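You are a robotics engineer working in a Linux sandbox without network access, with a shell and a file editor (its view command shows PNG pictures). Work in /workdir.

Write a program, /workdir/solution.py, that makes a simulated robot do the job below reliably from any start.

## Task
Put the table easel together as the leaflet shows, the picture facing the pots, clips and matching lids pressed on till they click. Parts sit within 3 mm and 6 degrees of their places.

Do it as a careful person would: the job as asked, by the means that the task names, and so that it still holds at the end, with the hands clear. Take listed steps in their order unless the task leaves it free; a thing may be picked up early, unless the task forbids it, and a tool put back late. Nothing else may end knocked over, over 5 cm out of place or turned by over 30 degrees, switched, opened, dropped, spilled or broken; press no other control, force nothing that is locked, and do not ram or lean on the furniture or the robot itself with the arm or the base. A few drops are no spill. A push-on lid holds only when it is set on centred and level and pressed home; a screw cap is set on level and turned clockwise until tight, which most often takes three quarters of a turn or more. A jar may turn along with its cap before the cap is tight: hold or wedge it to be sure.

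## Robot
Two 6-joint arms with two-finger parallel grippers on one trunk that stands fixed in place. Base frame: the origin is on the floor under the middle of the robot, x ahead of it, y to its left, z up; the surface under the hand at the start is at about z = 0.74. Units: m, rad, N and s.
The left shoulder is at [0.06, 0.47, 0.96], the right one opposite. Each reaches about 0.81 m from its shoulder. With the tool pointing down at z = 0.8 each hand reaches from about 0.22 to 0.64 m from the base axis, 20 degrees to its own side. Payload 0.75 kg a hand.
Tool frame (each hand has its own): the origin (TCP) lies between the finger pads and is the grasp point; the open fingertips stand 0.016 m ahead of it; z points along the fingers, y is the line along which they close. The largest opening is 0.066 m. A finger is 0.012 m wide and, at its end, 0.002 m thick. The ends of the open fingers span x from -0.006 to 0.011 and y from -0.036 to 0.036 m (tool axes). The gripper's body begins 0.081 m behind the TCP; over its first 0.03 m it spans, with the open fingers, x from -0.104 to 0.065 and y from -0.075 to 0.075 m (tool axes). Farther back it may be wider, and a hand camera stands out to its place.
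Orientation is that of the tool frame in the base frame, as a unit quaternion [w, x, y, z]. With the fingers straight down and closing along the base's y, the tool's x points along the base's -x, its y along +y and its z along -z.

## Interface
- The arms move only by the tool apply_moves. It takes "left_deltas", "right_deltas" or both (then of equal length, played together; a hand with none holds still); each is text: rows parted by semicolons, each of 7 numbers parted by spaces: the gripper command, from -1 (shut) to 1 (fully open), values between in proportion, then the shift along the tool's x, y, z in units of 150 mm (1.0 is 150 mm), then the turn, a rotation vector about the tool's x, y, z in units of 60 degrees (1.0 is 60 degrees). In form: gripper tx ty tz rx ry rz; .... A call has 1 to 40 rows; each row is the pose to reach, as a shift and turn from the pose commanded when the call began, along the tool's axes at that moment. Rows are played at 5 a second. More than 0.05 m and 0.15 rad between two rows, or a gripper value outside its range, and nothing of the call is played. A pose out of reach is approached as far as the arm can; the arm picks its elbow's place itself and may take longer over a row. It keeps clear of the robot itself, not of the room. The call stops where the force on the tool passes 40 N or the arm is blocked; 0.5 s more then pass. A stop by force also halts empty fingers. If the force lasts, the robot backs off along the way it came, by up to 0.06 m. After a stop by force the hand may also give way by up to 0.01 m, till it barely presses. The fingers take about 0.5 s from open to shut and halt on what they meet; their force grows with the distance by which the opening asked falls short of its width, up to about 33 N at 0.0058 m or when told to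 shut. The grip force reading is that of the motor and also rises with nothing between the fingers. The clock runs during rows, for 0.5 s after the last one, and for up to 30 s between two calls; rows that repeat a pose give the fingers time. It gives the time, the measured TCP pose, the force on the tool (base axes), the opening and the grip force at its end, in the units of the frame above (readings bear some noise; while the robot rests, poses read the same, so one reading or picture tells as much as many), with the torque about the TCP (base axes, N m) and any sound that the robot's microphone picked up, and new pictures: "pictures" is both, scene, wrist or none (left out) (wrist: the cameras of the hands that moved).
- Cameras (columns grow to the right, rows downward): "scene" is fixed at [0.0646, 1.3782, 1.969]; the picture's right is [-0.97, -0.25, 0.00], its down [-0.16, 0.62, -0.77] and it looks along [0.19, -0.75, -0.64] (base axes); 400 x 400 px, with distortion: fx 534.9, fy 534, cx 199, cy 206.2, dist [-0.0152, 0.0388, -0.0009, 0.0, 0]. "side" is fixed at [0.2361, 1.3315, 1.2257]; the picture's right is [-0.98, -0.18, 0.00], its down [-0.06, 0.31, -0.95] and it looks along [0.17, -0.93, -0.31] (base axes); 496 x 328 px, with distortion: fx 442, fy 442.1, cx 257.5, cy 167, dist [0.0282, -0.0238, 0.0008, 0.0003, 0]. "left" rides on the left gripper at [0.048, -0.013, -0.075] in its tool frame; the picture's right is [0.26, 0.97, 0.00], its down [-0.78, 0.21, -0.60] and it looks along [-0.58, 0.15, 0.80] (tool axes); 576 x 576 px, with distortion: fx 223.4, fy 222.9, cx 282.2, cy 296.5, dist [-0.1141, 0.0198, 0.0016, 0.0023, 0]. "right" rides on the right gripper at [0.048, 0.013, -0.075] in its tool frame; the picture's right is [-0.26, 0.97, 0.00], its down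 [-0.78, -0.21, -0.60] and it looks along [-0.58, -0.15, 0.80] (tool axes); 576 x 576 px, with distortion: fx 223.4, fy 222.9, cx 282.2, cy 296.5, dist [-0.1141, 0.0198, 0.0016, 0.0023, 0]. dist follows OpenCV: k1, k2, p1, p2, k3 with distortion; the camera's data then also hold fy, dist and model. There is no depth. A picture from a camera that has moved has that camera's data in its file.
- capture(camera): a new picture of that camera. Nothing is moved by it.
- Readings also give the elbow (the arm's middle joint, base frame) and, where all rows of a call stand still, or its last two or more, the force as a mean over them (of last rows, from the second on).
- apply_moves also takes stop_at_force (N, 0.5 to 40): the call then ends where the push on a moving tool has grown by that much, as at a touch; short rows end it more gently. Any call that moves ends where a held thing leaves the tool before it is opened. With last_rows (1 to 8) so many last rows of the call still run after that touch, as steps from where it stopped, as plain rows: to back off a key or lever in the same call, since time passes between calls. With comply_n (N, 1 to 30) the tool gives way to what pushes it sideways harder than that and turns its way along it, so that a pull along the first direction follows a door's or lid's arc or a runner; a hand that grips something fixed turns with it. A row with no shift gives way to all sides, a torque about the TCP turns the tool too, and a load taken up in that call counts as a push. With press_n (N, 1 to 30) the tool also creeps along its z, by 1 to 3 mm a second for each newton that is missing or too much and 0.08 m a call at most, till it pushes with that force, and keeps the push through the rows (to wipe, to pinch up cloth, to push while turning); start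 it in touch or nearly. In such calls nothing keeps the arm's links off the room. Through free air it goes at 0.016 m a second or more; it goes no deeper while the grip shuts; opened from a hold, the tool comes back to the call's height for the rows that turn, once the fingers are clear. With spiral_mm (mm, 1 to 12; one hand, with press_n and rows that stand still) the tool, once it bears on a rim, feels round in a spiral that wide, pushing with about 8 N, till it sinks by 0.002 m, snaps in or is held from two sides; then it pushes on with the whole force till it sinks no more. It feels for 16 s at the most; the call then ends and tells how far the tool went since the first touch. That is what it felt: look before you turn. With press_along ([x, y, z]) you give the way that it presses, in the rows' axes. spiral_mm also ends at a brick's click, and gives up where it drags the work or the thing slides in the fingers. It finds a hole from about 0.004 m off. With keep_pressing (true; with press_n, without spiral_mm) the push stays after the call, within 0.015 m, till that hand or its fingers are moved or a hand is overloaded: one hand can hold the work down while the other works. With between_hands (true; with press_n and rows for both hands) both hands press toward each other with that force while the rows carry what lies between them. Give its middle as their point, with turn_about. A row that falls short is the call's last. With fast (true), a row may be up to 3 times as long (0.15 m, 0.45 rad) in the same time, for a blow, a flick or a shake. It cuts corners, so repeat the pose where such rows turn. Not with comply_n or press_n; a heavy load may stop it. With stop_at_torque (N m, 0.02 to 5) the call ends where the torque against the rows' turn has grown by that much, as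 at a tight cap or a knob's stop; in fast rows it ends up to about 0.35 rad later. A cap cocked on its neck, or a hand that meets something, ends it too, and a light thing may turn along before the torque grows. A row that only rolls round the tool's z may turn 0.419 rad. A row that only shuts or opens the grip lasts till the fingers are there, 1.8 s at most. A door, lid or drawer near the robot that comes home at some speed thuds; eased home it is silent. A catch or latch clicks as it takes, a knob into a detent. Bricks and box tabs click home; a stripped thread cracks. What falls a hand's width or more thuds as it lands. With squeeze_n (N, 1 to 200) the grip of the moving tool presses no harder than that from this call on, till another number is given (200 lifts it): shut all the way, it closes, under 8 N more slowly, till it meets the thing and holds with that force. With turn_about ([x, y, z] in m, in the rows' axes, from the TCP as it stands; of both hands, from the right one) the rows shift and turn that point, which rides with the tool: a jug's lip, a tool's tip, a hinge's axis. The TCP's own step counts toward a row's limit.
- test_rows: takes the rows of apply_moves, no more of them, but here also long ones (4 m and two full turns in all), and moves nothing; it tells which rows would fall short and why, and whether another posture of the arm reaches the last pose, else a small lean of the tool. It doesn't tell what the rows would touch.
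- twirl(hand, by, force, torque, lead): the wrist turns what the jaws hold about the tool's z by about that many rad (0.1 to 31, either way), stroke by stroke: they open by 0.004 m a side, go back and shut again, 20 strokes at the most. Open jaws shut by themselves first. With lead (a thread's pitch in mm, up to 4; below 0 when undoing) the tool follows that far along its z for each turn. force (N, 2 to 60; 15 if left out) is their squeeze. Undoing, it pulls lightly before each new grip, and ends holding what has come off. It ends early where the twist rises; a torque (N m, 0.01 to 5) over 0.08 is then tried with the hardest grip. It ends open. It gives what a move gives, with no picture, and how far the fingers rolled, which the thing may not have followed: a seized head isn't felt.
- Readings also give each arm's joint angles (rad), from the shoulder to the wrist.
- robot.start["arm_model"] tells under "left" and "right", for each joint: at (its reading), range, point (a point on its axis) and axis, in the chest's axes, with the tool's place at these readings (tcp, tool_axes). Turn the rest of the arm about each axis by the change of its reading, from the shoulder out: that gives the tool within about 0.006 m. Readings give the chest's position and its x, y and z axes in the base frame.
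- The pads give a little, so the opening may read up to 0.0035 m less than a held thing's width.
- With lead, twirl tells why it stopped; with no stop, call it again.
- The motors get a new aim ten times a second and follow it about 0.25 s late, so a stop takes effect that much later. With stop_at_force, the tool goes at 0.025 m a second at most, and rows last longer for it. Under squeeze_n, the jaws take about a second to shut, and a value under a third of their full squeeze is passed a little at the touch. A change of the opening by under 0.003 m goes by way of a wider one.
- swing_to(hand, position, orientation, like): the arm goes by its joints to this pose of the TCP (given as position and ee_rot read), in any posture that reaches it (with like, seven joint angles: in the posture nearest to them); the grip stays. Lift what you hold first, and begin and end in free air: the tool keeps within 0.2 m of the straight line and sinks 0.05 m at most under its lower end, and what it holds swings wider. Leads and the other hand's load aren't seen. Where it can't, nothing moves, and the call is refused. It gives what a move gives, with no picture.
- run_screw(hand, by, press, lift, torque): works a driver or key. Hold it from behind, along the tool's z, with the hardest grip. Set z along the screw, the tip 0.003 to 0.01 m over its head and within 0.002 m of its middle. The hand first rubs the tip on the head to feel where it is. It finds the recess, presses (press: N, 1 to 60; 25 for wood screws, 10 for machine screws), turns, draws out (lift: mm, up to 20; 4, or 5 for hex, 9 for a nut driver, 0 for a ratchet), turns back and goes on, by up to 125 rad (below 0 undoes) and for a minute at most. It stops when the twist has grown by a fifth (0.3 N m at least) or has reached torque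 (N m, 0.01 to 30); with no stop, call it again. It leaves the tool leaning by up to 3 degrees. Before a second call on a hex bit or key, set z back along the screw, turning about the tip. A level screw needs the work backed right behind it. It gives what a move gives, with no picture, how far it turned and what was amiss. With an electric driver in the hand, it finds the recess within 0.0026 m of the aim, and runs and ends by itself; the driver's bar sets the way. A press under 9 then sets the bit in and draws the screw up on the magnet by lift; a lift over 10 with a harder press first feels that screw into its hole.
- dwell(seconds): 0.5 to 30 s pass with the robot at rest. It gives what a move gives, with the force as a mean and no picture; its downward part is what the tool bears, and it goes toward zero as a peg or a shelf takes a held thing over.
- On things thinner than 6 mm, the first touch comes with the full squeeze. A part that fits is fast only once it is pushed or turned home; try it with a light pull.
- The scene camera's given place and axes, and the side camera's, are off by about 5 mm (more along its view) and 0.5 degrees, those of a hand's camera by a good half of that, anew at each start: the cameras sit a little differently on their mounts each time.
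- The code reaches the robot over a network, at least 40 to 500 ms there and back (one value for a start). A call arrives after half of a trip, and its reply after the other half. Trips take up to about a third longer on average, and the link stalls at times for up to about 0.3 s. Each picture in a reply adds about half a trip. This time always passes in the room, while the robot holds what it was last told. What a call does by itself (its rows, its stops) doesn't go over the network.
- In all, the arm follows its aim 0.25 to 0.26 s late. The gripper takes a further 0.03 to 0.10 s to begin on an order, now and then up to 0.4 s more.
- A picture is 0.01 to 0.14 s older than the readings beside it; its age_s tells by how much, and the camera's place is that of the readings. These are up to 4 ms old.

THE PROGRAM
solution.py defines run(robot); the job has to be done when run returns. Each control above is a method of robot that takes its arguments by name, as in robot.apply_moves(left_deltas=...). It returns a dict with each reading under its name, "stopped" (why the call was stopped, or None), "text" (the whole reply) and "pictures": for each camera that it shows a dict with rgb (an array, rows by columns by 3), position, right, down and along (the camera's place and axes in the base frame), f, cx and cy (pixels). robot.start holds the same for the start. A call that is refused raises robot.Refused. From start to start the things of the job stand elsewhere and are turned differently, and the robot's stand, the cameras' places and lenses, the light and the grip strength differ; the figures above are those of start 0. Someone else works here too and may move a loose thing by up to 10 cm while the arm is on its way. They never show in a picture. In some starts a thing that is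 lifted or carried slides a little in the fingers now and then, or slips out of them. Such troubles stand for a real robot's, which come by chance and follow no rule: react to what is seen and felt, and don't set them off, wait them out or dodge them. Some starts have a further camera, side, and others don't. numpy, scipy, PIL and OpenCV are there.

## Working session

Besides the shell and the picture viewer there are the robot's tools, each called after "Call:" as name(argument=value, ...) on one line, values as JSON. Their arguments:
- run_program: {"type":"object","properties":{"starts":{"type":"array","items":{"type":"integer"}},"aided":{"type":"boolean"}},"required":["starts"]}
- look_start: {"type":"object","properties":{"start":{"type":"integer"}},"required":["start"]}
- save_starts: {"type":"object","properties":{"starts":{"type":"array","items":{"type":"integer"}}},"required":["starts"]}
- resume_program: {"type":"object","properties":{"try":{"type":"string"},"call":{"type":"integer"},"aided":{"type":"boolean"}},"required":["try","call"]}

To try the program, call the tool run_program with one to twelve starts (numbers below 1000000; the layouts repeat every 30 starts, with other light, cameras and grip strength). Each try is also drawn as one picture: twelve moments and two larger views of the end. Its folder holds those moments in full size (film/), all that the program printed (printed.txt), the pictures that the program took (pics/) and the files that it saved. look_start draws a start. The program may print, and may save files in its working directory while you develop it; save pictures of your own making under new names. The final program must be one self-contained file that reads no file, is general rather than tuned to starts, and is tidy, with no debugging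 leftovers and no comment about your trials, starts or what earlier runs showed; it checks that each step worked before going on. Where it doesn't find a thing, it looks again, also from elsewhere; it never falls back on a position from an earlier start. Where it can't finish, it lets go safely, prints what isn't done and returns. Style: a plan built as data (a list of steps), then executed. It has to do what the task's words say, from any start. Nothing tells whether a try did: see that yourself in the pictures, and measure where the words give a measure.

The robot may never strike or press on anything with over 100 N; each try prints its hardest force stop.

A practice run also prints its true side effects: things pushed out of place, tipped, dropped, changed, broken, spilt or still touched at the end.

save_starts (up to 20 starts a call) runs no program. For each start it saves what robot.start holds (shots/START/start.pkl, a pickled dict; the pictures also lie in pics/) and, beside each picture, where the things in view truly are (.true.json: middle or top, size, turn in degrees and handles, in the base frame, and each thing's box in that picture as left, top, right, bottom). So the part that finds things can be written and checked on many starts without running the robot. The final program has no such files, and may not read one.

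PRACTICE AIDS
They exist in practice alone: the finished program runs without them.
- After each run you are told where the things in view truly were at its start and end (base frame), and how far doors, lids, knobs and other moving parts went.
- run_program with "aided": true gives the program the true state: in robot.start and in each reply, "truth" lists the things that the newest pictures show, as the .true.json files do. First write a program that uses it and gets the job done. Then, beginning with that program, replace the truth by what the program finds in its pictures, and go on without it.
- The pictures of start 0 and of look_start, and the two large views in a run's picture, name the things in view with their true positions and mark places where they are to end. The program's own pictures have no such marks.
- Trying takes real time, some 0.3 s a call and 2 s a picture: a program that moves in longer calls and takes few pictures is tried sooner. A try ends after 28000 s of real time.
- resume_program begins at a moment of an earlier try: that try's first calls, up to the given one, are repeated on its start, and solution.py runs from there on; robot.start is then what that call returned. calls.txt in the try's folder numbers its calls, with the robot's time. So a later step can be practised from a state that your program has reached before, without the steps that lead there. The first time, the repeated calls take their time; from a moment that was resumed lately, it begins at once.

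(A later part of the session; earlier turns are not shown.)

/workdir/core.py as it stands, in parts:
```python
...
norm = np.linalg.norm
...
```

Call:
run_program(starts=[61,62,63,64,65,67,68,69,71,72,73,74])

```text
start 61: the program ran to its end; ended at 654 s after 436 calls; force stops 0; side effects: none; picture: runs/057_start61/film.png
truly, at the start (base frame, m): easel base middle [0.511, 0.129, 0.75], turned -7.0 degrees; green easel side middle [0.676, -0.102, 0.833], turned -83.0 degrees; green easel side middle [0.685, -0.172, 0.833], turned -83.0 degrees; orange cross rail middle [0.52, 0.433, 0.771], turned -90.0 degrees; orange cross rail middle [0.468, 0.433, 0.771], turned -90.0 degrees; picture board middle [0.572, 0.432, 0.828], turned -90.0 degrees; yellow paint pot middle [0.426, -0.071, 0.762], turned 140.0 degrees; red paint pot middle [0.538, -0.036, 0.762], turned -142.0 degrees; brown paint pot middle [0.389, -0.205, 0.762], turned -90.0 degrees; black picture clip middle [0.652, 0.278, 0.755], turned 6.0 degrees; black picture clip middle [0.34, 0.344, 0.755], turned -109.0 degrees; yellow pot lid middle [0.355, -0.033, 0.746], turned 86.0 degrees; red pot lid middle [0.456, -0.211, 0.746], turned 125.0 degrees; brown pot lid middle [0.496, -0.326, 0.746], turned -82.0 degrees; slotted rest middle [0.52, 0.433, 0.753], turned -90.0 degrees; slotted block middle [0.691, -0.136, 0.755], turned -83.0 degrees
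truly, at the end (base frame, m): easel base middle [0.471, 0.065, 0.75], turned -35.0 degrees; green easel side middle [0.561, 0.038, 0.823], turned -35.0 degrees; green easel side middle [0.414, 0.141, 0.823], turned -35.0 degrees; orange cross rail middle [0.464, 0.055, 0.779], turned 145.0 degrees; orange cross rail middle [0.505, 0.114, 0.895], turned 145.0 degrees; picture board middle [0.482, 0.081, 0.856], turned -35.0 degrees; yellow paint pot middle [0.371, 0.053, 0.768], turned -168.0 degrees; red paint pot middle [0.432, 0.01, 0.768], turned -127.0 degrees; brown paint pot middle [0.493, -0.033, 0.768], turned 49.0 degrees; black picture clip middle [0.542, 0.061, 0.922], turned -36.0 degrees; black picture clip middle [0.443, 0.129, 0.922], turned 145.0 degrees; yellow pot lid middle [0.371, 0.053, 0.789], turned 143.0 degrees; red pot lid middle [0.432, 0.01, 0.789], turned 105.0 degrees; brown pot lid middle [0.493, -0.033, 0.789], turned -88.0 degrees; slotted rest middle [0.518, 0.432, 0.753], turned -90.0 degrees
the brown pot is not in its place
The easel is put together.

start 62: the program ran to its end; ended at 955 s after 496 calls; force stops 0; side effects: none; picture: runs/057_start62/film.png
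truly, at the start (base frame, m): easel base middle [0.604, -0.042, 0.75], turned -101.0 degrees; green easel side middle [0.572, -0.274, 0.833], turned -72.0 degrees; green easel side middle [0.594, -0.341, 0.833], turned -72.0 degrees; orange cross rail middle [0.547, 0.151, 0.744], turned 19.0 degrees; orange cross rail middle [0.473, 0.341, 0.757], turned 93.0 degrees; picture board middle [0.67, 0.291, 0.828], turned -77.0 degrees; yellow paint pot middle [0.465, -0.394, 0.762], turned 88.0 degrees; red paint pot middle [0.455, -0.257, 0.762], turned -170.0 degrees; brown paint pot middle [0.713, -0.283, 0.762], turned 2.0 degrees; black picture clip middle [0.378, 0.038, 0.755], turned 141.0 degrees; black picture clip middle [0.365, 0.154, 0.755], turned 84.0 degrees; yellow pot lid middle [0.427, -0.096, 0.746], turned -104.0 degrees; red pot lid middle [0.403, -0.451, 0.746], turned 77.0 degrees; brown pot lid middle [0.388, -0.343, 0.746], turned 55.0 degrees; slotted block middle [0.593, -0.304, 0.755], turned -72.0 degrees; slotted rest middle [0.619, 0.279, 0.753], turned -77.0 degrees
truly, at the end (base frame, m): easel base middle [0.423, -0.085, 0.75], turned -80.0 degrees; green easel side middle [0.468, -0.168, 0.823], turned -80.0 degrees; green easel side middle [0.436, 0.009, 0.823], turned -80.0 degrees; orange cross rail middle [0.41, -0.087, 0.779], turned -80.0 degrees; orange cross rail middle [0.482, -0.074, 0.895], turned 100.0 degrees; picture board middle [0.442, -0.081, 0.856], turned -80.0 degrees; yellow paint pot middle [0.344, -0.022, 0.768], turned 135.0 degrees; red paint pot middle [0.357, -0.096, 0.768], turned -134.0 degrees; brown paint pot middle [0.37, -0.17, 0.768], turned -49.0 degrees; black picture clip middle [0.47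, -0.137, 0.922], turned 100.0 degrees; black picture clip middle [0.449, -0.019, 0.922], turned 100.0 degrees; yellow pot lid middle [0.344, -0.022, 0.789], turned 56.0 degrees; red pot lid middle [0.357, -0.096, 0.789], turned 178.0 degrees; brown pot lid middle [0.37, -0.17, 0.789], turned 143.0 degrees; slotted block middle [0.593, -0.305, 0.755], turned -72.0 degrees
no hand can bring the clip there
the right arm was held up: stopped in row 17 (right hand): the held thing left the tool; the commanded pose is now the measured one
the yellow lid has slipped out
The easel is put together.

start 63: the program ran to its end; ended at 759 s after 448 calls; force stops 0; side effects: none; picture: runs/057_start63/film.png
truly, at the start (base frame, m): easel base middle [0.548, -0.072, 0.75], turned 169.0 degrees; green easel side middle [0.444, -0.395, 0.833], turned -80.0 degrees; green easel side middle [0.456, -0.464, 0.833], turned -80.0 degrees; orange cross rail middle [0.334, 0.307, 0.757], turned 78.0 degrees; orange cross rail middle [0.432, 0.232, 0.771], turned -112.0 degrees; picture board middle [0.529, 0.193, 0.828], turned -112.0 degrees; yellow paint pot middle [0.308, -0.35, 0.762], turned 30.0 degrees; red paint pot middle [0.527, -0.267, 0.762], turned -172.0 degrees; brown paint pot middle [0.389, -0.289, 0.762], turned -54.0 degrees; black picture clip middle [0.321, 0.054, 0.755], turned 118.0 degrees; black picture clip middle [0.346, 0.123, 0.755], turned 115.0 degrees; yellow pot lid middle [0.6, -0.305, 0.746], turned 49.0 degrees; red pot lid middle [0.342, -0.215, 0.746], turned 88.0 degrees; brown pot lid middle [0.357, -0.131, 0.746], turned 70.0 degrees; slotted block middle [0.461, -0.427, 0.755], turned -80.0 degrees; slotted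 rest middle [0.481, 0.212, 0.753], turned -112.0 degrees
truly, at the end (base frame, m): easel base middle [0.393, -0.113, 0.75], turned -81.0 degrees; green easel side middle [0.436, -0.198, 0.823], turned -81.0 degrees; green easel side middle [0.408, -0.02, 0.823], turned -81.0 degrees; orange cross rail middle [0.38, -0.116, 0.779], turned 99.0 degrees; orange cross rail middle [0.452, -0.105, 0.895], turned -81.0 degrees; picture board middle [0.411, -0.11, 0.856], turned -81.0 degrees; yellow paint pot middle [0.315, -0.049, 0.768], turned 99.0 degrees; red paint pot middle [0.327, -0.123, 0.768], turned -73.0 degrees; brown paint pot middle [0.338, -0.197, 0.768], turned 78.0 degrees; black picture clip middle [0.42, -0.048, 0.922], turned 99.0 degrees; black picture clip middle [0.438, -0.167, 0.922], turned 99.0 degrees; yellow pot lid middle [0.315, -0.049, 0.789], turned 86.0 degrees; red pot lid middle [0.327, -0.123, 0.789], turned -164.0 degrees; brown pot lid middle [0.338, -0.197, 0.789], turned 123.0 degrees; slotted block middle [0.46, -0.427, 0.755], turned -79.0 degrees; slotted rest middle [0.479, 0.213, 0.753], turned -112.0 degrees
The easel is put together.

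start 64: the program ran to its end; ended at 662 s after 409 calls; force stops 0; side effects: none; picture: runs/057_start64/film.png
truly, at the start (base frame, m): easel base middle [0.523, 0.04, 0.75], turned 3.0 degrees; green easel side middle [0.48, -0.25, 0.833], turned -93.0 degrees; green easel side middle [0.477, -0.32, 0.833], turned -93.0 degrees; orange cross rail middle [0.467, 0.303, 0.771], turned -88.0 degrees; orange cross rail middle [0.247, 0.215, 0.757], turned -88.0 degrees; picture board middle [0.519, 0.305, 0.828], turned -88.0 degrees; yellow paint pot middle [0.362, -0.306, 0.762], turned -34.0 degrees; red paint pot middle [0.32, -0.126, 0.762], turned -27.0 degrees; brown paint pot middle [0.613, -0.184, 0.762], turned 69.0 degrees; black picture clip middle [0.329, 0.315, 0.755], turned 55.0 degrees; black picture clip middle [0.577, 0.299, 0.755], turned 179.0 degrees; yellow pot lid middle [0.634, -0.319, 0.746], turned -61.0 degrees; red pot lid middle [0.465, -0.132, 0.746], turned -145.0 degrees; brown pot lid middle [0.271, -0.229, 0.746], turned 66.0 degrees; slotted rest middle [0.467, 0.303, 0.753], turned -88.0 degrees; slotted block middle [0.489, -0.285, 0.755], turned -93.0 degrees
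truly, at the end (base frame, m): easel base middle [0.459, 0.035, 0.75], turned -28.0 degrees; green easel side middle [0.392, 0.103, 0.823], turned -28.0 degrees; green easel side middle [0.552, 0.019, 0.823], turned -28.0 degrees; orange cross rail middle [0.453, 0.024, 0.779], turned -28.0 degrees; orange cross rail middle [0.486, 0.089, 0.895], turned -28.0 degrees; picture board middle [0.468, 0.052, 0.856], turned -28.0 degrees; yellow paint pot middle [0.361, 0.011, 0.768], turned 40.0 degrees; red paint pot middle [0.428, -0.025, 0.768], turned -61.0 degrees; brown paint pot middle [0.494, -0.059, 0.768], turned 72.0 degrees; black picture clip middle [0.423, 0.095, 0.922], turned -28.0 degrees; black picture clip middle [0.53, 0.04, 0.922], turned 152.0 degrees; yellow pot lid middle [0.361, 0.011, 0.789], turned 32.0 degrees; red pot lid middle [0.428, -0.025, 0.789], turned 173.0 degrees; brown pot lid middle [0.494, -0.059, 0.789], turned 39.0 degrees; slotted rest middle [0.467, 0.303, 0.753], turned -87.0 degrees; slotted block middle [0.489, -0.285, 0.755], turned -93.0 degrees
The easel is put together.

start 65: the program ran to its end; ended at 672 s after 420 calls; force stops 0; side effects: none; picture: runs/057_start65/film.png
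truly, at the start (base frame, m): easel base middle [0.37, 0.073, 0.75], turned -102.0 degrees; green easel side middle [0.442, -0.203, 0.833], turned -89.0 degrees; green easel side middle [0.444, -0.273, 0.833], turned -89.0 degrees; orange cross rail middle [0.354, 0.383, 0.757], turned 97.0 degrees; orange cross rail middle [0.613, 0.156, 0.757], turned 88.0 degrees; picture board middle [0.511, 0.368, 0.828], turned -75.0 degrees; yellow paint pot middle [0.552, 0.057, 0.762], turned -102.0 degrees; red paint pot middle [0.31, -0.13, 0.762], turned -25.0 degrees; brown paint pot middle [0.244, -0.147, 0.762], turned -77.0 degrees; black picture clip middle [0.294, 0.276, 0.755], turned -42.0 degrees; black picture clip middle [0.259, 0.409, 0.755], turned 54.0 degrees; yellow pot lid middle [0.363, -0.358, 0.746], turned 120.0 degrees; red pot lid middle [0.394, -0.471, 0.746], turned -138.0 degrees; brown pot lid middle [0.275, -0.23, 0.746], turned -124.0 degrees; slotted rest middle [0.461, 0.354, 0.753], turned -75.0 degrees; slotted block middle [0.454, -0.237, 0.755], turned -89.0 degrees
truly, at the end (base frame, m): easel base middle [0.372, 0.048, 0.75], turned -53.0 degrees; green easel side middle [0.34, 0.137, 0.823], turned -53.0 degrees; green easel side middle [0.45, -0.006, 0.823], turned -53.0 degrees; orange cross rail middle [0.419, 0.084, 0.895], turned -53.0 degrees; orange cross rail middle [0.362, 0.04, 0.779], turned 127.0 degrees; picture board middle [0.387, 0.059, 0.856], turned -53.0 degrees; yellow paint pot middle [0.273, 0.066, 0.768], turned 50.0 degrees; red paint pot middle [0.319, 0.007, 0.768], turned 41.0 degrees; brown paint pot middle [0.364, -0.052, 0.768], turned -131.0 degrees; black picture clip middle [0.437, 0.022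, 0.922], turned -53.0 degrees; black picture clip middle [0.364, 0.118, 0.922], turned -52.0 degrees; yellow pot lid middle [0.273, 0.066, 0.789], turned -173.0 degrees; red pot lid middle [0.319, 0.007, 0.789], turned -12.0 degrees; brown pot lid middle [0.364, -0.052, 0.789], turned -177.0 degrees; slotted rest middle [0.461, 0.354, 0.753], turned -75.0 degrees; slotted block middle [0.454, -0.237, 0.755], turned -89.0 degrees
The easel is put together.

start 67: the program ran to its end; ended at 824 s after 539 calls; force stops 0; side effects: none; picture: runs/057_start67/film.png
truly, at the start (base frame, m): easel base middle [0.569, -0.004, 0.75], turned 179.0 degrees; green easel side middle [0.497, -0.254, 0.833], turned -86.0 degrees; green easel side middle [0.502, -0.324, 0.833], turned -86.0 degrees; orange cross rail middle [0.38, 0.323, 0.757], turned 122.0 degrees; orange cross rail middle [0.717, 0.314, 0.757], turned 82.0 degrees; picture board middle [0.637, 0.256, 0.828], turned -111.0 degrees; yellow paint pot middle [0.387, -0.185, 0.762], turned -105.0 degrees; red paint pot middle [0.358, -0.057, 0.762], turned 43.0 degrees; brown paint pot middle [0.302, -0.366, 0.762], turned 86.0 degrees; black picture clip middle [0.299, 0.029, 0.755], turned -127.0 degrees; black picture clip middle [0.359, 0.136, 0.755], turned 38.0 degrees; yellow pot lid middle [0.607, -0.474, 0.746], turned 48.0 degrees; red pot lid middle [0.537, -0.448, 0.746], turned 86.0 degrees; brown pot lid middle [0.5, -0.524, 0.746], turned -4.0 degrees; slotted block middle [0.511, -0.288, 0.755], turned -86.0 degrees; slotted rest middle [0.588, 0.275, 0.753], turned -111.0 degrees
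truly, at the end (base frame, m): easel base middle [0.482, 0.048, 0.75], turned -45.0 degrees; green easel side middle [0.44, 0.132, 0.823], turned -46.0 degrees; green easel side middle [0.566, 0.004, 0.823], turned -46.0 degrees; orange cross rail middle [0.525, 0.09, 0.895], turned 135.0 degrees; orange cross rail middle [0.473, 0.039, 0.779], turned 135.0 degrees; picture board middle [0.496, 0.061, 0.856], turned -45.0 degrees; yellow paint pot middle [0.381, 0.055, 0.768], turned -81.0 degrees; red paint pot middle [0.434, 0.001, 0.768], turned 55.0 degrees; brown paint pot middle [0.487, -0.053, 0.768], turned -140.0 degrees; black picture clip middle [0.467, 0.116, 0.922], turned 135.0 degrees; black picture clip middle [0.551, 0.03, 0.922], turned 135.0 degrees; yellow pot lid middle [0.381, 0.055, 0.789], turned 140.0 degrees; red pot lid middle [0.434, 0.001, 0.789], turned -170.0 degrees; brown pot lid middle [0.487, -0.053, 0.789], turned 10.0 degrees; slotted block middle [0.51, -0.288, 0.755], turned -86.0 degrees
the left side does not go in
the right side does not go in
The easel is put together.

start 68: the program ran to its end; ended at 623 s after 414 calls; force stops 0; side effects: none; picture: runs/057_start68/film.png
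truly, at the start (base frame, m): easel base middle [0.503, -0.022, 0.75], turned -94.0 degrees; green easel side middle [0.527, -0.252, 0.833], turned -116.0 degrees; green easel side middle [0.496, -0.315, 0.833], turned -116.0 degrees; orange cross rail middle [0.34, 0.259, 0.757], turned -82.0 degrees; orange cross rail middle [0.428, 0.312, 0.771], turned -77.0 degrees; picture board middle [0.53, 0.336, 0.828], turned -77.0 degrees; yellow paint pot middle [0.362, -0.28, 0.762], turned 96.0 degrees; red paint pot middle [0.662, -0.153, 0.762], turned 62.0 degrees; brown paint pot middle [0.654, -0.291, 0.762], turned -90.0 degrees; black picture clip middle [0.321, 0.04, 0.755], turned -25.0 degrees; black picture clip middle [0.302, 0.104, 0.755], turned -137.0 degrees; yellow pot lid middle [0.333, -0.043, 0.746], turned -120.0 degrees; red pot lid middle [0.346, -0.123, 0.746], turned -173.0 degrees; brown pot lid middle [0.327, -0.376, 0.746], turned 101.0 degrees; slotted block middle [0.522, -0.288, 0.755], turned -116.0 degrees; slotted rest middle [0.479, 0.324, 0.753], turned -77.0 degrees
truly, at the end (base frame, m): easel base middle [0.467, 0.029, 0.75], turned -37.0 degrees; green easel side middle [0.412, 0.106, 0.823], turned -37.0 degrees; green easel side middle [0.556, -0.001, 0.823], turned -37.0 degrees; orange cross rail middle [0.459, 0.018, 0.779], turned -37.0 degrees; orange cross rail middle [0.502, 0.077, 0.895], turned 143.0 degrees; picture board middle [0.479, 0.044, 0.856], turned -37.0 degrees; yellow paint pot middle [0.367, 0.02, 0.768], turned 164.0 degrees; red paint pot middle [0.426, -0.025, 0.768], turned 76.0 degrees; brown paint pot middle [0.487, -0.069, 0.768], turned -81.0 degrees; black picture clip middle [0.537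, 0.022, 0.922], turned 142.0 degrees; black picture clip middle [0.441, 0.094, 0.922], turned 143.0 degrees; yellow pot lid middle [0.367, 0.02, 0.789], turned -81.0 degrees; red pot lid middle [0.426, -0.025, 0.789], turned 135.0 degrees; brown pot lid middle [0.487, -0.069, 0.789], turned 66.0 degrees; slotted rest middle [0.477, 0.324, 0.753], turned -77.0 degrees; slotted block middle [0.521, -0.288, 0.755], turned -116.0 degrees
The easel is put together.

start 69: the program ran to its end; ended at 631 s after 386 calls; force stops 0; side effects: none; picture: runs/057_start69/film.png
truly, at the start (base frame, m): easel base middle [0.49, 0.068, 0.75], turned -92.0 degrees; green easel side middle [0.495, -0.193, 0.833], turned -89.0 degrees; green easel side middle [0.496, -0.263, 0.833], turned -89.0 degrees; orange cross rail middle [0.58, 0.332, 0.757], turned 93.0 degrees; orange cross rail middle [0.342, 0.237, 0.757], turned -178.0 degrees; picture board middle [0.491, 0.356, 0.828], turned -91.0 degrees; yellow paint pot middle [0.342, -0.187, 0.762], turned 105.0 degrees; red paint pot middle [0.4, -0.114, 0.762], turned 42.0 degrees; brown paint pot middle [0.712, -0.23, 0.762], turned -128.0 degrees; black picture clip middle [0.302, 0.305, 0.755], turned -55.0 degrees; black picture clip middle [0.317, 0.076, 0.755], turned 92.0 degrees; yellow pot lid middle [0.262, -0.194, 0.746], turned 99.0 degrees; red pot lid middle [0.287, -0.028, 0.746], turned 168.0 degrees; brown pot lid middle [0.515, -0.365, 0.746], turned 29.0 degrees; slotted rest middle [0.439, 0.357, 0.753], turned -91.0 degrees; slotted block middle [0.507, -0.228, 0.755], turned -89.0 degrees
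truly, at the end (base frame, m): easel base middle [0.488, 0.025, 0.75], turned -23.0 degrees; green easel side middle [0.417, 0.087, 0.823], turned -23.0 degrees; green easel side middle [0.582, 0.017, 0.823], turned -23.0 degrees; orange cross rail middle [0.483, 0.013, 0.779], turned -23.0 degrees; orange cross rail middle [0.511, 0.08, 0.895], turned -23.0 degrees; picture board middle [0.495, 0.043, 0.856], turned -23.0 degrees; yellow paint pot middle [0.393, -0.007, 0.768], turned 168.0 degrees; red paint pot middle [0.462, -0.036, 0.768], turned 11.0 degrees; brown paint pot middle [0.531, -0.066, 0.768], turned -41.0 degrees; black picture clip middle [0.447, 0.082, 0.922], turned -23.0 degrees; black picture clip middle [0.557, 0.036, 0.922], turned 157.0 degrees; yellow pot lid middle [0.393, -0.007, 0.789], turned 165.0 degrees; red pot lid middle [0.462, -0.036, 0.789], turned 114.0 degrees; brown pot lid middle [0.531, -0.066, 0.789], turned 37.0 degrees; slotted rest middle [0.438, 0.357, 0.753], turned -91.0 degrees; slotted block middle [0.507, -0.228, 0.755], turned -89.0 degrees
The easel is put together.

start 71: the program ran to its end; ended at 651 s after 442 calls; force stops 0; side effects: none; picture: runs/057_start71/film.png
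truly, at the start (base frame, m): easel base middle [0.525, 0.072, 0.75], turned 24.0 degrees; green easel side middle [0.485, -0.152, 0.833], turned -103.0 degrees; green easel side middle [0.469, -0.22, 0.833], turned -103.0 degrees; orange cross rail middle [0.509, 0.497, 0.757], turned 31.0 degrees; orange cross rail middle [0.338, 0.168, 0.757], turned 93.0 degrees; picture board middle [0.631, 0.362, 0.828], turned -110.0 degrees; yellow paint pot middle [0.621, -0.144, 0.762], turned 118.0 degrees; red paint pot middle [0.325, -0.126, 0.762], turned 105.0 degrees; brown paint pot middle [0.487, -0.382, 0.762], turned 167.0 degrees; black picture clip middle [0.435, 0.271, 0.755], turned 79.0 degrees; black picture clip middle [0.333, 0.4, 0.755], turned -121.0 degrees; yellow pot lid middle [0.315, -0.004, 0.746], turned -12.0 degrees; red pot lid middle [0.363, -0.219, 0.746], turned 87.0 degrees; brown pot lid middle [0.327, -0.302, 0.746], turned -173.0 degrees; slotted block middle [0.488, -0.189, 0.755], turned -103.0 degrees; slotted rest middle [0.583, 0.38, 0.753], turned -110.0 degrees
truly, at the end (base frame, m): easel base middle [0.389, 0.053, 0.75], turned 4.0 degrees; green easel side middle [0.477, 0.088, 0.823], turned 4.0 degrees; green easel side middle [0.298, 0.075, 0.823], turned 4.0 degrees; orange cross rail middle [0.385, 0.112, 0.895], turned 4.0 degrees; orange cross rail middle [0.391, 0.039, 0.779], turned 4.0 degrees; picture board middle [0.387, 0.072, 0.856], turned 4.0 degrees; yellow paint pot middle [0.32, -0.019, 0.768], turned 150.0 degrees; red paint pot middle [0.393, -0.015, 0.768], turned 60.0 degrees; brown paint pot middle [0.469, -0.009, 0.768], turned -158.0 degrees; black picture clip middle [0.326, 0.085, 0.922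], turned -176.0 degrees; black picture clip middle [0.446, 0.093, 0.922], turned 5.0 degrees; yellow pot lid middle [0.32, -0.019, 0.789], turned 40.0 degrees; red pot lid middle [0.393, -0.015, 0.789], turned 61.0 degrees; brown pot lid middle [0.469, -0.009, 0.789], turned 177.0 degrees; slotted rest middle [0.578, 0.382, 0.753], turned -110.0 degrees; slotted block middle [0.488, -0.188, 0.755], turned -103.0 degrees
The easel is put together.

start 72: the program ran to its end; ended at 637 s after 431 calls; force stops 0; side effects: none; picture: runs/057_start72/film.png
truly, at the start (base frame, m): easel base middle [0.515, -0.002, 0.75], turned 1.0 degrees; green easel side middle [0.395, -0.197, 0.833], turned -57.0 degrees; green easel side middle [0.433, -0.256, 0.833], turned -57.0 degrees; orange cross rail middle [0.469, 0.313, 0.771], turned -95.0 degrees; orange cross rail middle [0.316, 0.129, 0.757], turned 107.0 degrees; picture board middle [0.521, 0.308, 0.828], turned -95.0 degrees; yellow paint pot middle [0.477, -0.372, 0.762], turned -55.0 degrees; red paint pot middle [0.603, -0.22, 0.762], turned -134.0 degrees; brown paint pot middle [0.281, -0.274, 0.762], turned -153.0 degrees; black picture clip middle [0.315, 0.468, 0.755], turned -114.0 degrees; black picture clip middle [0.614, 0.345, 0.755], turned 90.0 degrees; yellow pot lid middle [0.279, -0.164, 0.746], turned 139.0 degrees; red pot lid middle [0.291, -0.056, 0.746], turned 50.0 degrees; brown pot lid middle [0.374, -0.373, 0.746], turned -154.0 degrees; slotted rest middle [0.469, 0.313, 0.753], turned -95.0 degrees; slotted block middle [0.424, -0.22, 0.755], turned -57.0 degrees
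truly, at the end (base frame, m): easel base middle [0.356, -0.001, 0.75], turned -9.0 degrees; green easel side middle [0.45, 0.013, 0.823], turned -9.0 degrees; green easel side middle [0.272, 0.042, 0.823], turned -9.0 degrees; orange cross rail middle [0.354, -0.015, 0.779], turned -9.0 degrees; orange cross rail middle [0.366, 0.058, 0.895], turned 171.0 degrees; picture board middle [0.358, 0.018, 0.856], turned -9.0 degrees; yellow paint pot middle [0.272, -0.056, 0.768], turned 57.0 degrees; red paint pot middle [0.346, -0.069, 0.768], turned -128.0 degrees; brown paint pot middle [0.42, -0.08, 0.768], turned -141.0 degrees; black picture clip middle [0.301, 0.045, 0.922], turned 170.0 degrees; black picture clip middle [0.42, 0.026, 0.922], turned 171.0 degrees; yellow pot lid middle [0.272, -0.056, 0.789], turned 69.0 degrees; red pot lid middle [0.346, -0.069, 0.789], turned -35.0 degrees; brown pot lid middle [0.42, -0.08, 0.789], turned -134.0 degrees; slotted rest middle [0.468, 0.313, 0.753], turned -95.0 degrees; slotted block middle [0.423, -0.221, 0.755], turned -57.0 degrees
The easel is put together.

start 73: the program ran to its end; ended at 685 s after 410 calls; force stops 0; side effects: none; picture: runs/057_start73/film.png
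truly, at the start (base frame, m): easel base middle [0.467, -0.096, 0.75], turned -89.0 degrees; green easel side middle [0.517, -0.312, 0.833], turned -65.0 degrees; green easel side middle [0.547, -0.376, 0.833], turned -65.0 degrees; orange cross rail middle [0.626, 0.196, 0.757], turned -76.0 degrees; orange cross rail middle [0.385, 0.38, 0.757], turned 10.0 degrees; picture board middle [0.508, 0.162, 0.828], turned -80.0 degrees; yellow paint pot middle [0.248, -0.242, 0.762], turned 0.0 degrees; red paint pot middle [0.635, -0.149, 0.762], turned 160.0 degrees; brown paint pot middle [0.356, -0.376, 0.762], turned 176.0 degrees; black picture clip middle [0.3, 0.302, 0.755], turned 125.0 degrees; black picture clip middle [0.269, 0.162, 0.755], turned 131.0 degrees; yellow pot lid middle [0.3, -0.173, 0.746], turned -129.0 degrees; red pot lid middle [0.279, -0.324, 0.746], turned 107.0 degrees; brown pot lid middle [0.246, -0.449, 0.746], turned -34.0 degrees; slotted block middle [0.542, -0.339, 0.755], turned -65.0 degrees; slotted rest middle [0.456, 0.152, 0.753], turned -80.0 degrees
truly, at the end (base frame, m): easel base middle [0.371, -0.06, 0.75], turned -41.0 degrees; green easel side middle [0.321, 0.02, 0.823], turned -41.0 degrees; green easel side middle [0.458, -0.097, 0.823], turned -41.0 degrees; orange cross rail middle [0.362, -0.071, 0.779], turned -41.0 degrees; orange cross rail middle [0.409, -0.015, 0.895], turned 139.0 degrees; picture board middle [0.382, -0.045, 0.856], turned -41.0 degrees; yellow paint pot middle [0.269, -0.064, 0.768], turned 16.0 degrees; red paint pot middle [0.326, -0.112, 0.768], turned 160.0 degrees; brown paint pot middle [0.385, -0.161, 0.768], turned -142.0 degrees; black picture clip middle [0.439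, -0.07, 0.922], turned 139.0 degrees; black picture clip middle [0.348, 0.008, 0.922], turned 140.0 degrees; yellow pot lid middle [0.269, -0.064, 0.789], turned -95.0 degrees; red pot lid middle [0.326, -0.112, 0.789], turned -143.0 degrees; brown pot lid middle [0.385, -0.161, 0.789], turned -60.0 degrees; slotted block middle [0.541, -0.339, 0.755], turned -65.0 degrees
the base is not in its place
The easel is put together.

start 74: the program ran to its end; ended at 794 s after 502 calls; force stops 0; side effects: none; picture: runs/057_start74/film.png
truly, at the start (base frame, m): easel base middle [0.574, -0.034, 0.75], turned -97.0 degrees; green easel side middle [0.63, -0.265, 0.833], turned -73.0 degrees; green easel side middle [0.651, -0.332, 0.833], turned -73.0 degrees; orange cross rail middle [0.514, 0.25, 0.771], turned -69.0 degrees; orange cross rail middle [0.355, 0.083, 0.757], turned -93.0 degrees; picture board middle [0.563, 0.269, 0.828], turned -69.0 degrees; yellow paint pot middle [0.371, -0.201, 0.762], turned 23.0 degrees; red paint pot middle [0.438, -0.229, 0.762], turned 172.0 degrees; brown paint pot middle [0.399, -0.43, 0.762], turned 118.0 degrees; black picture clip middle [0.325, 0.224, 0.755], turned 171.0 degrees; black picture clip middle [0.423, -0.061, 0.755], turned 162.0 degrees; yellow pot lid middle [0.62, -0.432, 0.746], turned -135.0 degrees; red pot lid middle [0.48, -0.357, 0.746], turned -42.0 degrees; brown pot lid middle [0.362, -0.051, 0.746], turned 70.0 degrees; slotted rest middle [0.514, 0.25, 0.753], turned -69.0 degrees; slotted block middle [0.651, -0.295, 0.755], turned -73.0 degrees
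truly, at the end (base frame, m): easel base middle [0.455, -0.03, 0.75], turned -84.0 degrees; green easel side middle [0.475, 0.062, 0.823], turned -84.0 degrees; green easel side middle [0.493, -0.117, 0.823], turned -84.0 degrees; orange cross rail middle [0.442, -0.032, 0.779], turned -84.0 degrees; orange cross rail middle [0.514, -0.024, 0.895], turned -84.0 degrees; picture board middle [0.474, -0.028, 0.856], turned -84.0 degrees; yellow paint pot middle [0.381, 0.038, 0.768], turned 30.0 degrees; red paint pot middle [0.388, -0.036, 0.768], turned -121.0 degrees; brown paint pot middle [0.396, -0.111, 0.768], turned -121.0 degrees; black picture clip middle [0.485, 0.033, 0.922], turned 95.0 degrees; black picture clip middle [0.497, -0.086, 0.922], turned 96.0 degrees; yellow pot lid middle [0.381, 0.038, 0.789], turned -53.0 degrees; red pot lid middle [0.388, -0.036, 0.789], turned 39.0 degrees; brown pot lid middle [0.396, -0.111, 0.789], turned 136.0 degrees; slotted rest middle [0.514, 0.25, 0.753], turned -70.0 degrees
no hand can bring the clip there
no hand can bring the clip there
The easel is put together.
```

```bash
cd /workdir && cat > chk.py <<'E'
"""lines: start | base x y yaw | sides, rails(lower, top any order), picture, pots y r b, clips as x y (mm)"""
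import sys,numpy as np
for l in sys.stdin:
    v=np.array(l.split(),float)
    if not len(v): continue
    s,b,yaw,P=int(v[0]),v[1:3],np.radians(v[3]),v[4:].reshape(-1,2)
    W=np.array([(-90,28.9),(90,28.9),(0,59.35),(0,-13.65),(0,18.5),(-75,-67.5),(0,-67.5),(75,-67.5),(-60.15,36.2),(60.15,36.2)])
    best=None
    for a in yaw+np.radians(np.linspace(-.5,.5,11)):
        R=np.array([[np.cos(a),-np.sin(a)],[np.sin(a),np.cos(a)]]); Q=(P-b)@R
        e=np.array([min((Q-w for w in [w]),key=len)[np.linalg.norm(Q-w,axis=1).argmin()] for w in W])
        if best is None or (e**2).sum()<best[0]: best=(e**2).sum(),e
    n=np.linalg.norm(best[1],axis=1)
    print(s,'max %.1f'%n.max(),n.round(1),'picture',best[1][4].round(1))
E
python3 chk.py <<'E'
61 471 65 -35 561 38 414 141 464 55 505 114 482 81 371 53 432 10 493 -33 542 61 443 129
62 423 -85 -80 468 -168 436 9 410 -87 482 -74 442 -81 344 -22 357 -96 370 -170 470 -137 449 -19
63 393 -113 -81 436 -198 408 -20 380 -116 452 -105 411 -110 315 -49 327 -123 338 -197 420 -48 438 -167
64 459 35 -28 392 103 552 19 453 24 486 89 468 52 361 11 428 -25 494 -59 423 95 530 40
65 372 48 -53 340 137 450 -6 419 84 362 40 387 59 273 66 319 7 364 -52 437 22 364 118
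67 482 48 -45 440 132 566 4 525 90 473 39 496 61 381 55 434 1 487 -53 467 116 551 30
68 467 29 -37 412 106 556 -1 459 18 502 77 479 44 367 20 426 -25 487 -69 537 22 441 94
69 488 25 -23 417 87 582 17 483 13 511 80 495 43 393 -7 462 -36 531 -66 447 82 557 36
71 389 53 4 477 88 298 75 385 112 391 39 387 72 320 -19 393 -15 469 -9 326 85 446 93
72 356 -1 -9 450 13 272 42 354 -15 366 58 358 18 272 -56 346 -69 420 -80 301 45 420 26
73 371 -60 -41 321 20 458 -97 362 -71 409 -15 382 -45 269 -64 326 -112 385 -161 439 -70 348 8
74 455 -30 -84 475 62 493 -117 442 -32 514 -24 474 -28 381 38 388 -36 396 -111 485 33 497 -86
E
```

```text
61 max 1.4 [0.7 1.  0.4 1.4 0.9 0.3 0.4 0.8 0.5 1.3] picture [-0.2  0.9]
62 max 1.2 [0.5 0.9 0.8 0.6 1.1 1.2 1.  0.7 1.  1.2] picture [-0.6  0.9]
63 max 1.1 [0.3 0.9 1.  1.1 0.4 0.1 0.8 0.5 0.3 0.1] picture [-0.2 -0.3]
64 max 1.5 [0.9 0.2 1.5 1.1 0.7 1.1 0.3 0.6 0.5 1.2] picture [0.1 0.7]
65 max 0.9 [0.1 0.3 0.2 0.9 0.4 0.5 0.6 0.6 0.3 0.5] picture [0.4 0.1]
67 max 1.4 [0.6 0.3 0.8 0.9 0.8 0.9 0.3 0.6 1.4 1.1] picture [0.5 0.6]
68 max 1.0 [0.1 0.8 0.6 0.2 1.  0.6 0.7 1.  0.6 0.2] picture [0.7 0.7]
69 max 1.2 [0.8 0.4 0.3 0.7 1.  1.1 1.2 0.4 0.4 1.2] picture [-0.6  0.8]
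71 max 1.2 [0.9 0.4 0.3 1.1 0.9 1.2 1.1 0.4 0.5 0.6] picture [-0.6  0.6]
72 max 1.5 [0.7 0.9 0.9 0.5 1.1 0.5 1.4 0.8 1.5 1.2] picture [-1.   0.6]
73 max 2.0 [0.5 0.6 0.6 0.6 1.4 1.8 1.3 1.3 1.6 2. ] picture [-1.4  0.1]
74 max 0.9 [0.5 0.4 0.1 0.9 0.6 0.6 0.7 0.8 0.5 0.3] picture [-0.1  0.6]
```

View /workdir/runs/057_start67/film.png

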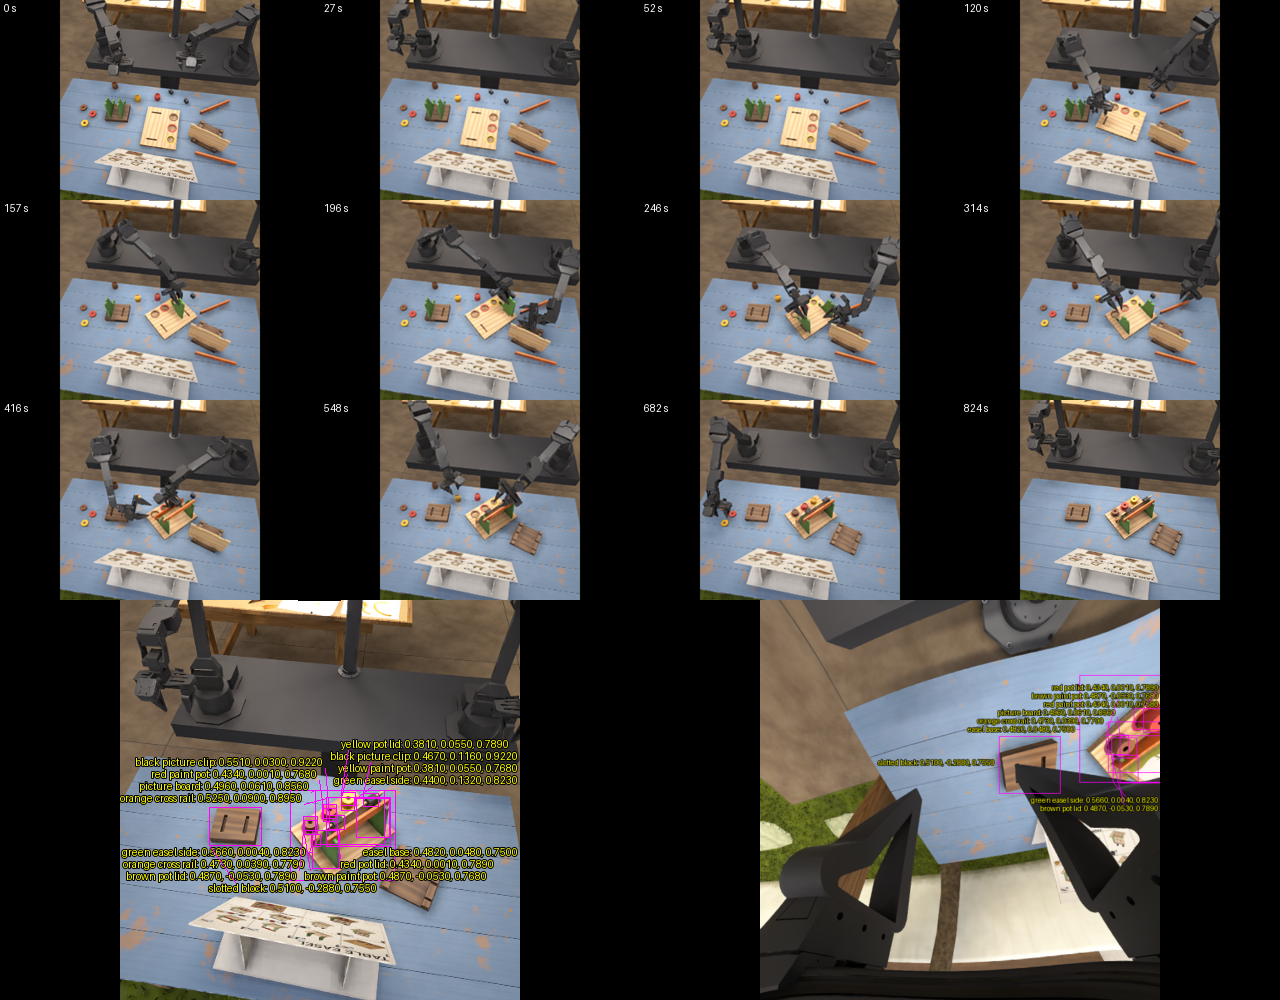

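```bash
cd /workdir; cat paper.py layouts.py mkscenes.py; ls scenes shots | head -70
```

```text
"""dry run of the planning on saved scenes: no robot, no pictures"""
from dev import *
import sys,time,core
ROUTES='-r' in sys.argv
class PaperArm(Arm):
    def follow(s,path,tendency=0,lead=0): s.q=path[-1].copy(); s.clicks=1
    def fingers(s,opening,**k): s.opening=min(opening,OPEN); s.width=opening or s.want-.001
    def settle(s): pass
class Paper(Job):
    def ck(s,l):
        if l=='trouble' and not hasattr(s,'saved'): s.saved=1; c=copy.copy(s); s.__class__=Job; [setattr(a,'__class__',Arm) for a in s.arms]; save(s,'stuck/%s.pkl'%n.replace('/','_')); s.__class__=Paper; [setattr(a,'__class__',PaperArm) for a in s.arms]
    def look(s,arm): return None
    def confirm(s,*a): return True
    def inspect(s,arm): pass
    def compare(s,views,bearers=(),sd=None): return {t:1 for t in s.things}
    def grasp(s,arm,thing,number,variant=0):
        arm.want=thing.kind.widths[number]; arm.width=min(arm.want+thing.kind.gapes[variant],OPEN); super().grasp(arm,thing,number,variant)
    def route(s,arm,goal):
        t0=time.time(); r=super().route(arm,goal) if ROUTES else np.array([arm.q,goal])
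        if r is not None and arm.load and ROUTES:
            P=np.vstack([np.vstack([a,arm.between(a,b,.02)]) for a,b in zip(r,r[1:])]); e=s.exposure(arm,P); M=apply(arm.true(P)@arm.load.relative,arm.load.kind.shape.middle[None])[:,0]
            if len(P)>8: print('   EXPO %-10s ends %.2f %.2f max %.2f zmax %.2f len %d nodes %d %.1fs'%(arm.load.kind.name,e[0],e[-1],e.max(),M[:,2].max(),len(P),len(r),time.time()-t0))
        if r is None: print('   NOROUTE',arm.name,arm.load and arm.load.kind.name,arm.q.round(2),goal.round(2),(s.space(arm,np.array([arm.q,goal]),s.solids(arm.load))*1e3).round(1))
        return r
    def viewpoints(s,*a,**k): return super().viewpoints(*a,**k) if ROUTES else []
    def search(s,lost): pass
    def face(s,step,steps): return step.error()
    def sweep(s): return []
    def take_stock(s,*a): pass
Insertion.say=lambda *a:None
for n in [a for a in sys.argv[1:] if a[0]!='-']:
    t=time.time(); print('=====',n)
    j=restore(f'scenes/{n}.pkl' if n.isdigit() else __import__('glob').glob(n+'*')[0],cls=Paper); j.robot.Refused=KeyError; j.stubborn=set(); j.setbacks=0
    for a in j.arms: a.__class__=PaperArm; a.clicks=0; a.drift=np.zeros(6)
    steps=fresh_steps(j) if hasattr(j,'steps') and not n.isdigit() else leaflet_steps(j.wells); j.steps=steps; (j.work(steps) if n.isdigit() else all(j.attempt(j.do,s,steps) for s in steps if not s.done)); print('#####',n,'not done',[s.name for s in steps if not s.done],'%.0fs'%(time.time()-t),flush=True)
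import json,pickle,numpy as np,cv2
def truth(s):
    T={}
    for c in ['scene','side','left','right']:
        try: t=json.load(open(f'shots/{s}/pics/000_{c}.true.json'))['things']
        except: continue
        for x in t: T[(x['name'],tuple(x['centre']))]=x
    return [T[k] for k in sorted(T)]
if __name__=='__main__':
  ims=[]
  col={'easel leaflet':(200,200,200),'easel base':(150,220,240),'green easel side':(0,160,0),'orange cross rail':(0,120,255),'picture board':(255,0,255),'slotted rest':(40,60,90),'slotted block':(40,60,90),'black picture clip':(0,0,0)}
  for s in range(30):
    im=np.full((260,320,3),255,np.uint8)
    P=lambda x,y:(int(160-y*260),int(240-x*260))
    for x in sorted(truth(s),key=lambda x:-x['size'][0]*x['size'][1]):
        c=x['centre'];a=np.radians(x['yaw']);sx,sy=x['size'][:2]
        if x['tilt']==90 and 'rail' in x['name']: sy=x['size'][2]
        n=x['name']
        cc=col.get(n) or {'yellow':(0,200,220),'red':(0,0,255),'brown':(40,70,120)}[n.split()[0]]
        if 'pot' in n:
            cv2.circle(im,P(*c[:2]),5,cc,-1 if 'lid' not in n else 1); 
            if x['tilt']: print(s,x)
            continue
        pts=[P(c[0]+u*sx/2*np.cos(a)-v*sy/2*np.sin(a),c[1]+u*sx/2*np.sin(a)+v*sy/2*np.cos(a)) for u,v in[(1,1),(1,-1),(-1,-1),(-1,1)]]
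        cv2.fillPoly(im,[np.array(pts)],cc)
        if x['tilt']: print(s,x['name'],x['centre'],x['yaw'],x['tilt'])
        if n=='easel base':
            for k in(-1,0,1): cv2.circle(im,P(c[0]+0.07*np.sin(a)+k*.075*np.cos(a),c[1]-0.07*np.cos(a)+k*.075*np.sin(a)),5,(0,0,200),1)
    cv2.circle(im,P(.06,.47),5,(0,0,0));cv2.circle(im,P(.06,-.47),5,(0,0,0))
    cv2.putText(im,str(s),(150,250),0,.6,(0,0,0),2); cv2.rectangle(im,(0,0),(319,259),(0,0,0))
    ims.append(im)
  from mont import mont
  mont(ims,'v/lay.png',5)
# offline scenes for planning: truth + detections where truth lacks things
from off import *
from dev import *
import os
os.makedirs('scenes',exist_ok=True)
for s in range(30):
    st,_=pickle.load(open('/workdir/runs/012_start0/survey.pkl','rb')); S=Scene(types.SimpleNamespace(start=st)); S.things=truth(s); S.base=S.all(BASE)[0]; S.wells=dict(zip(PAINTS,WELLS))
    S.table=(GRID[...,0]>.23)&(abs(GRID[...,1])<.6)
    if not S.all(REST): S.things.append(Thing(REST,S.all(PICTURE)[0].T@pose((0,-.052,-.014))))
    if not S.all(BLOCK):
        a,b=S.all(SIDE); T=a.T.copy(); T[:3,3]=(a.T[:3,3]+b.T[:3,3])/2; S.things.append(Thing(BLOCK,T@pose((0,.0135,-.017))))
    if s in STARTS:
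        arms,V=loadcal(s); S.table=Evidence(V).table(); S.things=[t for t in S.things if t.kind is not LEAFLET]; S.things.append(Evidence(V,[S.base],S.table).find(LEAFLET))
        print(s,'leaflet',S.things[-1].T[:2,3].round(2),round(yaw_of(S.things[-1].T)/DEG),'table front',GRID[S.table][:,0].min().round(3))
    elif not S.all(LEAFLET):
        far=max(apply(t.T,t.kind.skin)[:,0].max() for t in S.things if abs(t.T[1,3])<.25); S.things.append(Thing(LEAFLET,pose((far+.13,0,TABLE))@spin(Z,-np.pi/2)))
    for a in S.arms: a.q=S.overview(a,-1)
    if len(S.things)!=17: print(s,'has',len(S.things))
    save(S,f'scenes/{s}.pkl')
scenes:
0.pkl
1.pkl
10.pkl
11.pkl
12.pkl
13.pkl
14.pkl
15.pkl
16.pkl
17.pkl
18.pkl
19.pkl
2.pkl
20.pkl
21.pkl
22.pkl
23.pkl
24.pkl
25.pkl
26.pkl
27.pkl
28.pkl
29.pkl
3.pkl
4.pkl
5.pkl
6.pkl
7.pkl
8.pkl
9.pkl

shots:
0
1
10
11
12
13
14
15
16
17
18
19
2
20
21
22
23
24
25
26
27
28
29
3
4
5
6
7
8
9
```

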